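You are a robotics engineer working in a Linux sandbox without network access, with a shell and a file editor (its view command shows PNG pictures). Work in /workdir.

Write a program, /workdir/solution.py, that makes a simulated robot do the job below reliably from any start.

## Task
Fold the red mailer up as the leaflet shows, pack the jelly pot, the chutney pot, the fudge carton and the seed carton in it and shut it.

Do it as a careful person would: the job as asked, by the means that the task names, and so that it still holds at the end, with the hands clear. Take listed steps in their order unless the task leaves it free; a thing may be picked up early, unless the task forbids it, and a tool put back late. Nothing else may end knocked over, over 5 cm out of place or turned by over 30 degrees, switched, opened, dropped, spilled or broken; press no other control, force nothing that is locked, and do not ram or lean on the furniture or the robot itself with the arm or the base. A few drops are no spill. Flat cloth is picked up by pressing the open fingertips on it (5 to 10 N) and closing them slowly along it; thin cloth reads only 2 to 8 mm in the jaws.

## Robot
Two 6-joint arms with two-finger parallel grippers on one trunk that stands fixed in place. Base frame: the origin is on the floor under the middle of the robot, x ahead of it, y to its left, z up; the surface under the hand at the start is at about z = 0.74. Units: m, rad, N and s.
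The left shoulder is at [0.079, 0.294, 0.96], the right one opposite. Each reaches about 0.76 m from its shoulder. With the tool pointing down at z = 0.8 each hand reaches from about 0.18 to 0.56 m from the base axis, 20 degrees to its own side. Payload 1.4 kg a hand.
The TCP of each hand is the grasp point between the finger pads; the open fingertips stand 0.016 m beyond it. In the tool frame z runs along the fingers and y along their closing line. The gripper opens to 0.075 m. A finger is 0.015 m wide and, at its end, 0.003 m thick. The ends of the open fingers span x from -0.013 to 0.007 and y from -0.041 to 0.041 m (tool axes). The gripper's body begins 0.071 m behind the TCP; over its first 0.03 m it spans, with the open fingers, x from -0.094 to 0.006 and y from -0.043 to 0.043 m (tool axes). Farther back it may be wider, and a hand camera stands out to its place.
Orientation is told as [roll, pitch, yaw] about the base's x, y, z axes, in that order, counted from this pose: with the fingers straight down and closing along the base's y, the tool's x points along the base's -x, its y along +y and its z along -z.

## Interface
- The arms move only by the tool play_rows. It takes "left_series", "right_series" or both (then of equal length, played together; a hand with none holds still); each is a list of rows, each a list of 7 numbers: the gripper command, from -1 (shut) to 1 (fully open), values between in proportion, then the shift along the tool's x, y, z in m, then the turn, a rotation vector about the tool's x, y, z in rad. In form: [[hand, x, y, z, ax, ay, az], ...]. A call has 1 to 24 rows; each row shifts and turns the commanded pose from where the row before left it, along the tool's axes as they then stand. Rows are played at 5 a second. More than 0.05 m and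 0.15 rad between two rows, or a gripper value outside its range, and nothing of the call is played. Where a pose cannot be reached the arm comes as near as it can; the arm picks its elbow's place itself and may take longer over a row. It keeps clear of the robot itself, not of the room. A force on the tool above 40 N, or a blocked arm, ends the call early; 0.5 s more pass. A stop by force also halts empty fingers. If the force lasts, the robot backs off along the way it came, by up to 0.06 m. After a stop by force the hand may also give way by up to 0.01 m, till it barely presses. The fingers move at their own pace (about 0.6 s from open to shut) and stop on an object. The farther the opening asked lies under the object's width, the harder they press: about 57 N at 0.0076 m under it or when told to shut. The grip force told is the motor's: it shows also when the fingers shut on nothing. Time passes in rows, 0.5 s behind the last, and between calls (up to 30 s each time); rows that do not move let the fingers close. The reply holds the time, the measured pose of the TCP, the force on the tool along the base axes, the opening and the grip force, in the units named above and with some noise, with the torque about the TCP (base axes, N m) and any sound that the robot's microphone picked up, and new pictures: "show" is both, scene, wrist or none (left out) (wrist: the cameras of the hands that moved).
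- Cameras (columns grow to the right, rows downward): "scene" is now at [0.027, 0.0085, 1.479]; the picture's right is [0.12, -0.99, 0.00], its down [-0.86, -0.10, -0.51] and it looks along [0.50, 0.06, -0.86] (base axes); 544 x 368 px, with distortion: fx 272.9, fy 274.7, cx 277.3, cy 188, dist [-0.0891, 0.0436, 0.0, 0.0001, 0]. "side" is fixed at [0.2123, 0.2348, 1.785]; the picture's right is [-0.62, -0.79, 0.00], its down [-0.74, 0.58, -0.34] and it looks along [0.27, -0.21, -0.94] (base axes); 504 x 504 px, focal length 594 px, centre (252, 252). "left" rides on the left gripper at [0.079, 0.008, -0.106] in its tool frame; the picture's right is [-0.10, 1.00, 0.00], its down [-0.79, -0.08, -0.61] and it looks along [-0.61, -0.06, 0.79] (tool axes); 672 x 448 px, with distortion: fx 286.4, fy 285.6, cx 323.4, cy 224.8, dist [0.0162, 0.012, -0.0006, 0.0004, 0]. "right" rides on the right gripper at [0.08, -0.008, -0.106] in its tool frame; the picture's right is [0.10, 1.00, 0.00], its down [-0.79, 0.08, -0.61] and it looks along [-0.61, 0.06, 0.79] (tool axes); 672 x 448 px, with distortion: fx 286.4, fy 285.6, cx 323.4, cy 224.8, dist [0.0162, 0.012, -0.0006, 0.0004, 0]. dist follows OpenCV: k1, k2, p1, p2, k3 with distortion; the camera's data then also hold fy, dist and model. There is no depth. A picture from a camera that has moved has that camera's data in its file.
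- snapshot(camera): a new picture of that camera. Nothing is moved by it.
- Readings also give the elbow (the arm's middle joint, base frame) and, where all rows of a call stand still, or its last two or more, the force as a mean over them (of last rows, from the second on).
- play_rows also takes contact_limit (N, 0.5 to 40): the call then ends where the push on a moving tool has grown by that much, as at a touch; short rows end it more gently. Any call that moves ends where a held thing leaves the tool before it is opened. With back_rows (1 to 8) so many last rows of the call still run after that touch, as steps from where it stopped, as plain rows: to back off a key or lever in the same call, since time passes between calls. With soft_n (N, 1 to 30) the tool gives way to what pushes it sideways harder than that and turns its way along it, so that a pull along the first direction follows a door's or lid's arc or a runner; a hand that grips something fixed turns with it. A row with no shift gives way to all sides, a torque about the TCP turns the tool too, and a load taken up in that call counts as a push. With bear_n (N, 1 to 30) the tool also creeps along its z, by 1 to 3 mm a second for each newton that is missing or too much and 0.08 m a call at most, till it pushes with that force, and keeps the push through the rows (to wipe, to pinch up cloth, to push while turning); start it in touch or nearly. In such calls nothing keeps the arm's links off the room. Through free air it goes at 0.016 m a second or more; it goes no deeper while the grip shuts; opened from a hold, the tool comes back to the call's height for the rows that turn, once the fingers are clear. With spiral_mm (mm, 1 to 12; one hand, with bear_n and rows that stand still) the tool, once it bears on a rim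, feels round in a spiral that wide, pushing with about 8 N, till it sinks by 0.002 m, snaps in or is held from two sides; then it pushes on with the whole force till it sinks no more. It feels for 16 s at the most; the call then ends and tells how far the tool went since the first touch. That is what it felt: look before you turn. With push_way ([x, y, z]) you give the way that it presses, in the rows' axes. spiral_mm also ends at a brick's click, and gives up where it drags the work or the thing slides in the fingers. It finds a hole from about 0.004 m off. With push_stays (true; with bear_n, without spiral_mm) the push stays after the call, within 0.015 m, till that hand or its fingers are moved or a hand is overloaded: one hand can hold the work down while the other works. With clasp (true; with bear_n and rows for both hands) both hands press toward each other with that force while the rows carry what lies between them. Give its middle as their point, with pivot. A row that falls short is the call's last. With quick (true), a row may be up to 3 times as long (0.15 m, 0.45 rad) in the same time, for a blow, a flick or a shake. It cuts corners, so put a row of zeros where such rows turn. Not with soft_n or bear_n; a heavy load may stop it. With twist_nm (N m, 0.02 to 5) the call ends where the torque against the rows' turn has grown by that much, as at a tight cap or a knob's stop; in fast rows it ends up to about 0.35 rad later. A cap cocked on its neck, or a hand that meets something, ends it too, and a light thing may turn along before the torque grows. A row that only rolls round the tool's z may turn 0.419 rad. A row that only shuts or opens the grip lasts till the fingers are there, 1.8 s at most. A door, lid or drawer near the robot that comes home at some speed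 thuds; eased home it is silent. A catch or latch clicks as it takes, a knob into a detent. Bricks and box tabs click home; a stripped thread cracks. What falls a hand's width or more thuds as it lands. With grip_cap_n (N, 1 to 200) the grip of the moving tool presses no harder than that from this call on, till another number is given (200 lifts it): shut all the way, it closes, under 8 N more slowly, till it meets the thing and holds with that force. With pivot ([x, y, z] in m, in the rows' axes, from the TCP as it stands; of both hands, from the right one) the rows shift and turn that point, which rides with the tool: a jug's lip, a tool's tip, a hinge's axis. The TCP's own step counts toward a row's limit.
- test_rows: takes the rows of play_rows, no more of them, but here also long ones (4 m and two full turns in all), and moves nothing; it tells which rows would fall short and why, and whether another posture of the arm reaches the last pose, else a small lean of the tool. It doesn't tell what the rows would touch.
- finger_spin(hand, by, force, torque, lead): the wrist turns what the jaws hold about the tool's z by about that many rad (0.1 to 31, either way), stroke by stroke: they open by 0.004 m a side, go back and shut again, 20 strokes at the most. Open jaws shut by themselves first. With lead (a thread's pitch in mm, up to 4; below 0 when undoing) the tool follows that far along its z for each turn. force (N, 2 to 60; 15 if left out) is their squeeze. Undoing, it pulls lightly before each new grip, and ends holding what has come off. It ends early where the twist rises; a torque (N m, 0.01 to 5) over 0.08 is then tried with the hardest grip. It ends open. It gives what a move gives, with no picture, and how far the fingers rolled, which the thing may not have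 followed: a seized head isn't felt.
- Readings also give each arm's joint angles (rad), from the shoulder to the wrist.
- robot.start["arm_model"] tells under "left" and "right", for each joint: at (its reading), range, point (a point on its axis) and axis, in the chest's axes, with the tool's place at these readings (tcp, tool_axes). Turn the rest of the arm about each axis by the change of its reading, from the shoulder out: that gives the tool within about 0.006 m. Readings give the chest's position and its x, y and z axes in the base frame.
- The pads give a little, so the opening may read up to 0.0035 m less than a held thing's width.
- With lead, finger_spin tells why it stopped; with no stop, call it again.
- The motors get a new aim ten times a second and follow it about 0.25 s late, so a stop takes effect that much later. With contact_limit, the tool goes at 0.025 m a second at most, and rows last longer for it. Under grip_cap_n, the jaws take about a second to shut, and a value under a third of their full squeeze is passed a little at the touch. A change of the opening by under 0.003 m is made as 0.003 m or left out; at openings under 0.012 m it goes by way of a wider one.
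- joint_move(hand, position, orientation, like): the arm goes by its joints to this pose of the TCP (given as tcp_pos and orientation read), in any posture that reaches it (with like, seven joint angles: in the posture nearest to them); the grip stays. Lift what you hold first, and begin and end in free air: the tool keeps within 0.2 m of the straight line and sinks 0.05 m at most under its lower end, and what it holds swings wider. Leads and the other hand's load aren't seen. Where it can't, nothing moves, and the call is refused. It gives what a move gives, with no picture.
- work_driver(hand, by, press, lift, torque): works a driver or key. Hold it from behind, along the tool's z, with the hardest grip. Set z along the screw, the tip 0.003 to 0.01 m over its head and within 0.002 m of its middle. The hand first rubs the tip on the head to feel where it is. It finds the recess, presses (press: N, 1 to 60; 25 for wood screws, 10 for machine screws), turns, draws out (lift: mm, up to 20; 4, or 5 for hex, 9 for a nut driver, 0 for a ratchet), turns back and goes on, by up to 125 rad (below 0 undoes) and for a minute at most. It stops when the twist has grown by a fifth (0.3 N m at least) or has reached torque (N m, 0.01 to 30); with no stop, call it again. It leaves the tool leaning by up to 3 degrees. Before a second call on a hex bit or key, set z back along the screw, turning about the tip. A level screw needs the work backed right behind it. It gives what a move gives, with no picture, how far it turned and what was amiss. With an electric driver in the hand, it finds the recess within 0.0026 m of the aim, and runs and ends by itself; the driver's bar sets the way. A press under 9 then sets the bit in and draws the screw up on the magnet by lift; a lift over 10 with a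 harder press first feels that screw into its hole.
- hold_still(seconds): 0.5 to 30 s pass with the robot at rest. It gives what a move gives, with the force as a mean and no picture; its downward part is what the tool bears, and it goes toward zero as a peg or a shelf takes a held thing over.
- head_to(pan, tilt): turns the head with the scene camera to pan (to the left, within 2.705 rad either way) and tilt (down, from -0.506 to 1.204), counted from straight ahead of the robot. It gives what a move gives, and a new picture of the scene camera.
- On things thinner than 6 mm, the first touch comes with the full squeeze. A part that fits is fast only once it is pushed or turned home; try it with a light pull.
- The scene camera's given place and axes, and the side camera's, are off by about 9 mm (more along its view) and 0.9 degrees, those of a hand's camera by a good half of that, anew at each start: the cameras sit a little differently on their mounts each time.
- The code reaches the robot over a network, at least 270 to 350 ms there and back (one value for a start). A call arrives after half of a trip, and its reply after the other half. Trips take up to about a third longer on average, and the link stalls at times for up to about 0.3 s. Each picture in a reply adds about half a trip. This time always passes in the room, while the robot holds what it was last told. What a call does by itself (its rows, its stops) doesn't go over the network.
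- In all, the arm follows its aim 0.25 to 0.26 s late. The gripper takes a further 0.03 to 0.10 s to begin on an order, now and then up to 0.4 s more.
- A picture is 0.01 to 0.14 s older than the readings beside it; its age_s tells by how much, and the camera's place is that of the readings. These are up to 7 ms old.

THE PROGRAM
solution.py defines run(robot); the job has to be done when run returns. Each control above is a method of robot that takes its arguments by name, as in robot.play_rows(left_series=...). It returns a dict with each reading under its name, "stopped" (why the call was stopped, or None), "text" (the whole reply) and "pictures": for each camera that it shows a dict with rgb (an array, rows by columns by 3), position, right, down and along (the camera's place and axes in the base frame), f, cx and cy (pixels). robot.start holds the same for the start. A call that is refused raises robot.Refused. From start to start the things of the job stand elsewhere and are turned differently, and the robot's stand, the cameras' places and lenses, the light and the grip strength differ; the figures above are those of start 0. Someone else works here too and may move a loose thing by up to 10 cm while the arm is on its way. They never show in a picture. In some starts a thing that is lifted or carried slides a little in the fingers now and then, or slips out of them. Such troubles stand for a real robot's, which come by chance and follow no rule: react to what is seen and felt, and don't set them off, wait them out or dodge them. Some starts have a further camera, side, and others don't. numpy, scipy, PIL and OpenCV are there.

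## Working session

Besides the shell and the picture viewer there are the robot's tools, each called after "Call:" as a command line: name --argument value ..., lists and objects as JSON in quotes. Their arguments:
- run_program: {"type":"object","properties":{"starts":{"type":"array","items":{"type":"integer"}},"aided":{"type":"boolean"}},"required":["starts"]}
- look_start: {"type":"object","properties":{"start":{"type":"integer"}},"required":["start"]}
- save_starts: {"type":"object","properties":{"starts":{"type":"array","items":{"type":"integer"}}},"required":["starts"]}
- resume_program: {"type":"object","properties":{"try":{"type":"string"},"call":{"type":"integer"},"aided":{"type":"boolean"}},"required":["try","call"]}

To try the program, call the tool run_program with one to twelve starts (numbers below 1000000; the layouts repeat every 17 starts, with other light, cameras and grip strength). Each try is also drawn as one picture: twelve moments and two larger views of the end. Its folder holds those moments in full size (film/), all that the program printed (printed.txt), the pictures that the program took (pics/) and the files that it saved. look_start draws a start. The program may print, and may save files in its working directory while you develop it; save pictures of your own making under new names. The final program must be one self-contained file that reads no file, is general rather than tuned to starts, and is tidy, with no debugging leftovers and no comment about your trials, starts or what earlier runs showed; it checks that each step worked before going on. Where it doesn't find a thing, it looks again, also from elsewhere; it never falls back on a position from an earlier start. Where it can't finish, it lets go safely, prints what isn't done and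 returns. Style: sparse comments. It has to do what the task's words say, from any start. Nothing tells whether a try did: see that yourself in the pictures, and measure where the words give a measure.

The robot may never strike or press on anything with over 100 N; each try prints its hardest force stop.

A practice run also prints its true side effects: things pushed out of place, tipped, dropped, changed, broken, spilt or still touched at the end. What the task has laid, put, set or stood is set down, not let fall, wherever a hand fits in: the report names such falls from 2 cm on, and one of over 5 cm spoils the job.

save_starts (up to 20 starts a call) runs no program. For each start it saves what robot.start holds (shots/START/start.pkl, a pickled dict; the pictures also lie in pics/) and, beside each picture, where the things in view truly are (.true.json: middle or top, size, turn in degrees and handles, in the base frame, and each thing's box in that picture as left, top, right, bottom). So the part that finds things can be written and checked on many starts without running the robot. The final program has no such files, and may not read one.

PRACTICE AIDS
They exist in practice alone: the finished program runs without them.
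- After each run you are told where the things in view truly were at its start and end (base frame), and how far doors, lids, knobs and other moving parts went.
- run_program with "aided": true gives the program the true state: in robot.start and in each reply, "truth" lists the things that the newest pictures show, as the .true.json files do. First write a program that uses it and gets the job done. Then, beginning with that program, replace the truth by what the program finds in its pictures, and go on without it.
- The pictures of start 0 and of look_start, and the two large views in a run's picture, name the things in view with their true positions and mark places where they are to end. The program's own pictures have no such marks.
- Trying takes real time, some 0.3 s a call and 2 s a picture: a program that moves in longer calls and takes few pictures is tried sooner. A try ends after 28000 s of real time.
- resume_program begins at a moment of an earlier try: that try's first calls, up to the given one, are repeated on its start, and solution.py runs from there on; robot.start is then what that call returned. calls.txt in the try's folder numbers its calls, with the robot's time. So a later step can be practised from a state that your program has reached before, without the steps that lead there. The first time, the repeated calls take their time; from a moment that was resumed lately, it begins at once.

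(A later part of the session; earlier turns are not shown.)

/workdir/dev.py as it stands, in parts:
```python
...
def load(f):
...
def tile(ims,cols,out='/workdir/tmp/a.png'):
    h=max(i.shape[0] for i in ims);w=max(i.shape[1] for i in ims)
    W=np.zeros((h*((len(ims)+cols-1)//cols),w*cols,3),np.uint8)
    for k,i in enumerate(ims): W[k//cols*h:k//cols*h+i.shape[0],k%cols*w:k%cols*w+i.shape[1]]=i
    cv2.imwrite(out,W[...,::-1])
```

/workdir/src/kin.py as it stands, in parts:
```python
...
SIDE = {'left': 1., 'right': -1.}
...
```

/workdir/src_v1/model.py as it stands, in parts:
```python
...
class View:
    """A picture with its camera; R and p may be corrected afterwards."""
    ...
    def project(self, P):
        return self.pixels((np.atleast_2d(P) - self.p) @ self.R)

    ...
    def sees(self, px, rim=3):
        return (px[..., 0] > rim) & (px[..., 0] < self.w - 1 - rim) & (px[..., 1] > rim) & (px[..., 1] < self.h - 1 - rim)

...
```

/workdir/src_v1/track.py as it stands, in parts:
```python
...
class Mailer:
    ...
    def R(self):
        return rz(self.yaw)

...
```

View /workdir/tmp/a.png

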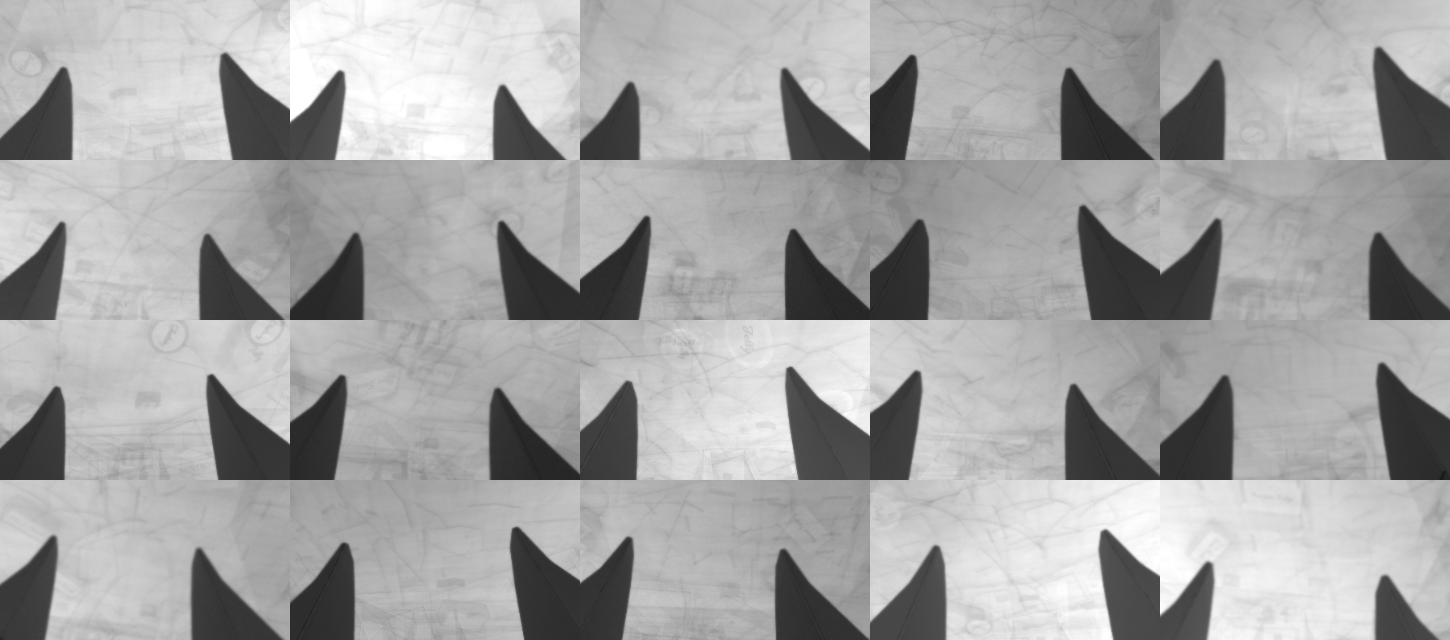

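```bash
cd /workdir && for r in 037 040 044 046 048 052 055; do python3 - <<E
from dev import *
L=load('runs/${r}_start9/log.pkl'); print('$r',[(e['n'],list(e['r']['pictures'])) for e in L if e['r'].get('pictures')])
E
done; cat > tmp/v4.py <<'E'
from dev import *
L=load('runs/058_start104/log.pkl'); a=L[6]['r']['pictures']['left']['rgb']
ims=[a,cv2.resize(a[60:172,330:498],None,fx=4,fy=4,interpolation=cv2.INTER_CUBIC)]
for r in ('044','048'):
    L=load(f'runs/{r}_start9/log.pkl'); ims+=[L[0]['r']['pictures'][h]['rgb'] for h in SIDE]
tile(ims,2)
E
python3 tmp/v4.py
```

```text
037 [(0, ['scene']), (1, ['scene']), (10, ['scene']), (16, ['scene']), (35, ['scene']), (41, ['scene']), (58, ['scene'])]
040 [(1, ['scene']), (8, ['scene']), (9, ['scene']), (23, ['scene']), (26, ['scene']), (29, ['scene']), (34, ['scene']), (36, ['scene'])]
044 [(0, ['left']), (1, ['scene']), (9, ['scene']), (17, ['scene']), (24, ['scene']), (26, ['scene']), (43, ['scene']), (44, ['left'])]
046 [(0, ['scene']), (28, ['scene']), (46, ['scene'])]
048 [(16, ['scene']), (34, ['scene']), (39, ['scene'])]
052 [(0, ['scene']), (31, ['scene'])]
055 [(18, ['left']), (28, ['scene'])]Traceback (most recent call last):
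  File "/workdir/tmp/v4.py", line 5, in <module>
    L=load(f'runs/{r}_start9/log.pkl'); ims+=[L[0]['r']['pictures'][h]['rgb'] for h in SIDE]
                                              ~~~~~~~~~~~~~~~~~~~~~^^^
KeyError: 'right'
```

View /workdir/tmp/a.png

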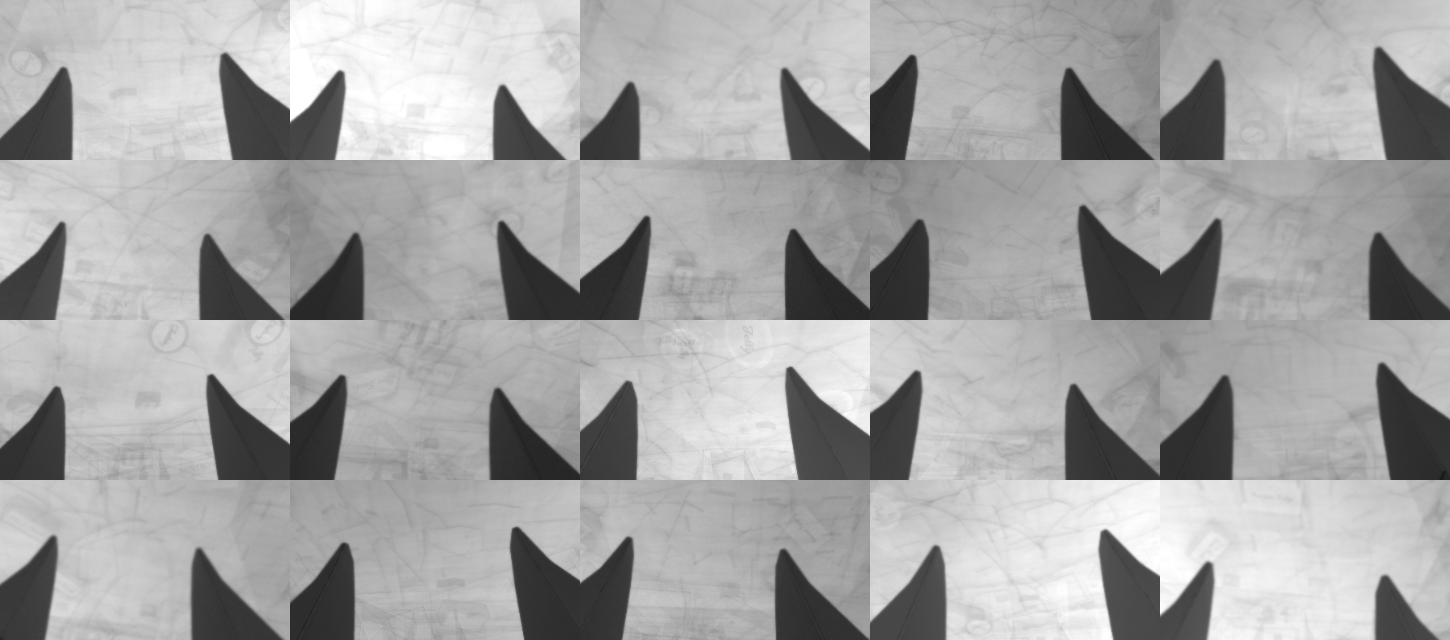

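```bash
cd /workdir && cat > tmp/v4.py <<'E'
from dev import *
L=load('runs/058_start104/log.pkl'); a=L[6]['r']['pictures']['left']['rgb']
up=lambda a,k:cv2.resize(a,None,fx=k,fy=k,interpolation=cv2.INTER_CUBIC)
ims=[a,up(a[60:172,330:498],4)]
L=load('runs/044_start9/log.pkl'); ims+=[L[0]['r']['pictures']['left']['rgb'],L[44]['r']['pictures']['left']['rgb']]
L=load('runs/037_start9/log.pkl'); ims+=[up(L[n]['r']['pictures']['scene']['rgb'][100:212,170:338],4) for n in (16,58)]
tile(ims,2)
E
python3 tmp/v4.py
```

```text
(no output)
```

View /workdir/tmp/a.png

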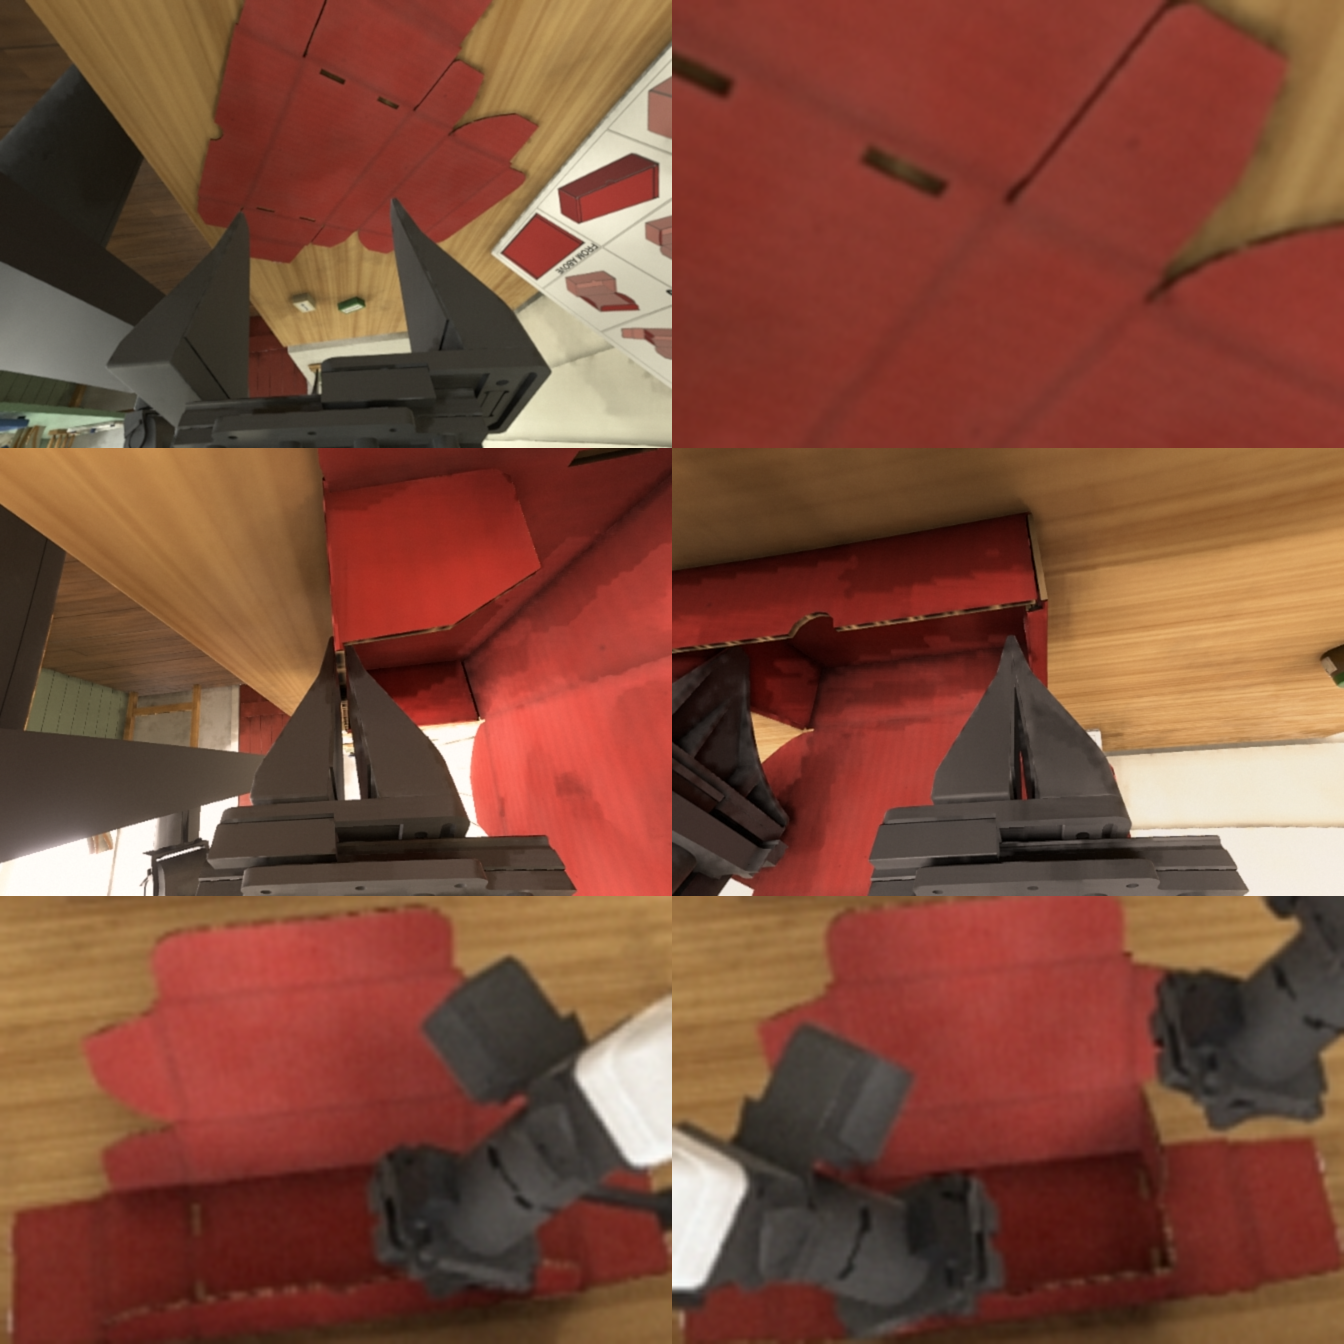

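```bash
cd /workdir && cat > tmp/v5.py <<'E'
from dev import *
import glob
ims=[]
for run in ('058_start9','058_start104','058_start106','058_start114','058_start102'):
    L=load(f'runs/{run}/log.pkl'); T={t['name']:t for e in L for t in e['r']['truth'] or []}
    for cam in ('scene','wrist'):
      for name in ('jelly pot','chutney pot','fudge carton','seed carton'):
        c=np.array(T[name]['centre']); best=None
        for e in L[1:]:
            for k,pic in (e['r']['pictures'] or {}).items():
                if (k=='scene')!=(cam=='scene') or k=='side': continue
                v=View(pic); px=v.project(c)[0]; d=np.linalg.norm(c-v.p)
                if v.sees(px,50) and (c-v.p)@v.R[:,2]>0 and (px[1]<200 or k=='scene') and (best is None or d<best[0]-.01): best=(d,v,px)
        if best:
            d,v,px=best; w=int(v.f[0]*(.05 if cam=='scene' else .065)/d); im=cv2.getRectSubPix(v.rgb,(2*w,2*w),tuple(map(float,px)))
            ims.append(cv2.resize(im,(170,170),interpolation=cv2.INTER_CUBIC))
        else: ims.append(np.zeros((170,170,3),np.uint8))
tile(ims,8)
E
python3 tmp/v5.py
```

```text
(no output)
```

View /workdir/tmp/a.png

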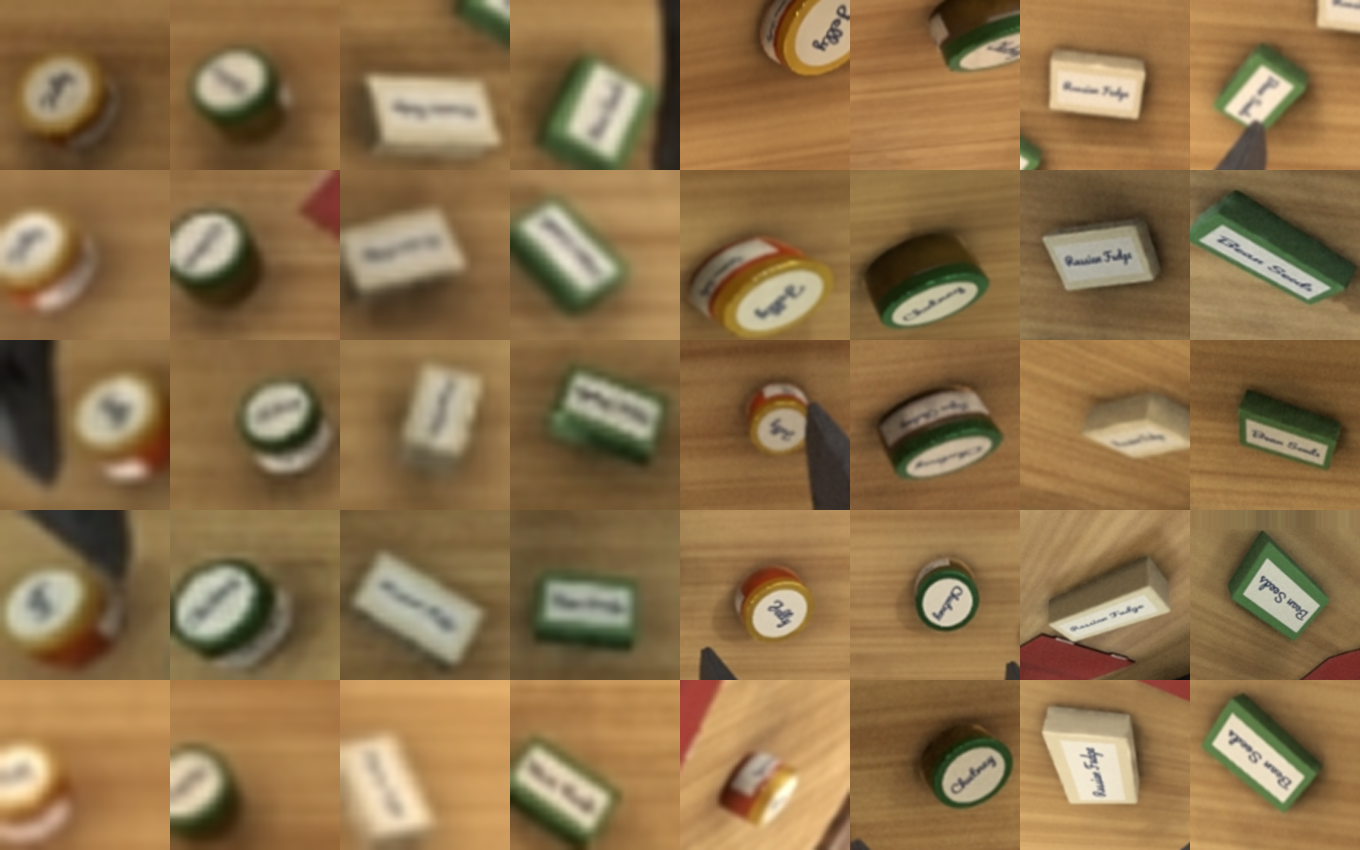

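```bash
cd /workdir && ls && wc -l src/*.py
```

```text
__pycache__
cal.py
cal2.py
dev.py
exp
geo.py
mk.sh
mk2.sh
mont.py
pics
rect.py
runs
shots
solution.py
src
src_v1
start0
t1.py
t2.py
t3.py
tips.py
tmp
   77 src/debug.py
  126 src/fold.py
   92 src/job.py
   96 src/kin.py
  112 src/lid.py
  144 src/model.py
  132 src/motion.py
   68 src/pack.py
  205 src/track.py
  143 src/walls.py
   84 src/xlib.py
 1279 total
```

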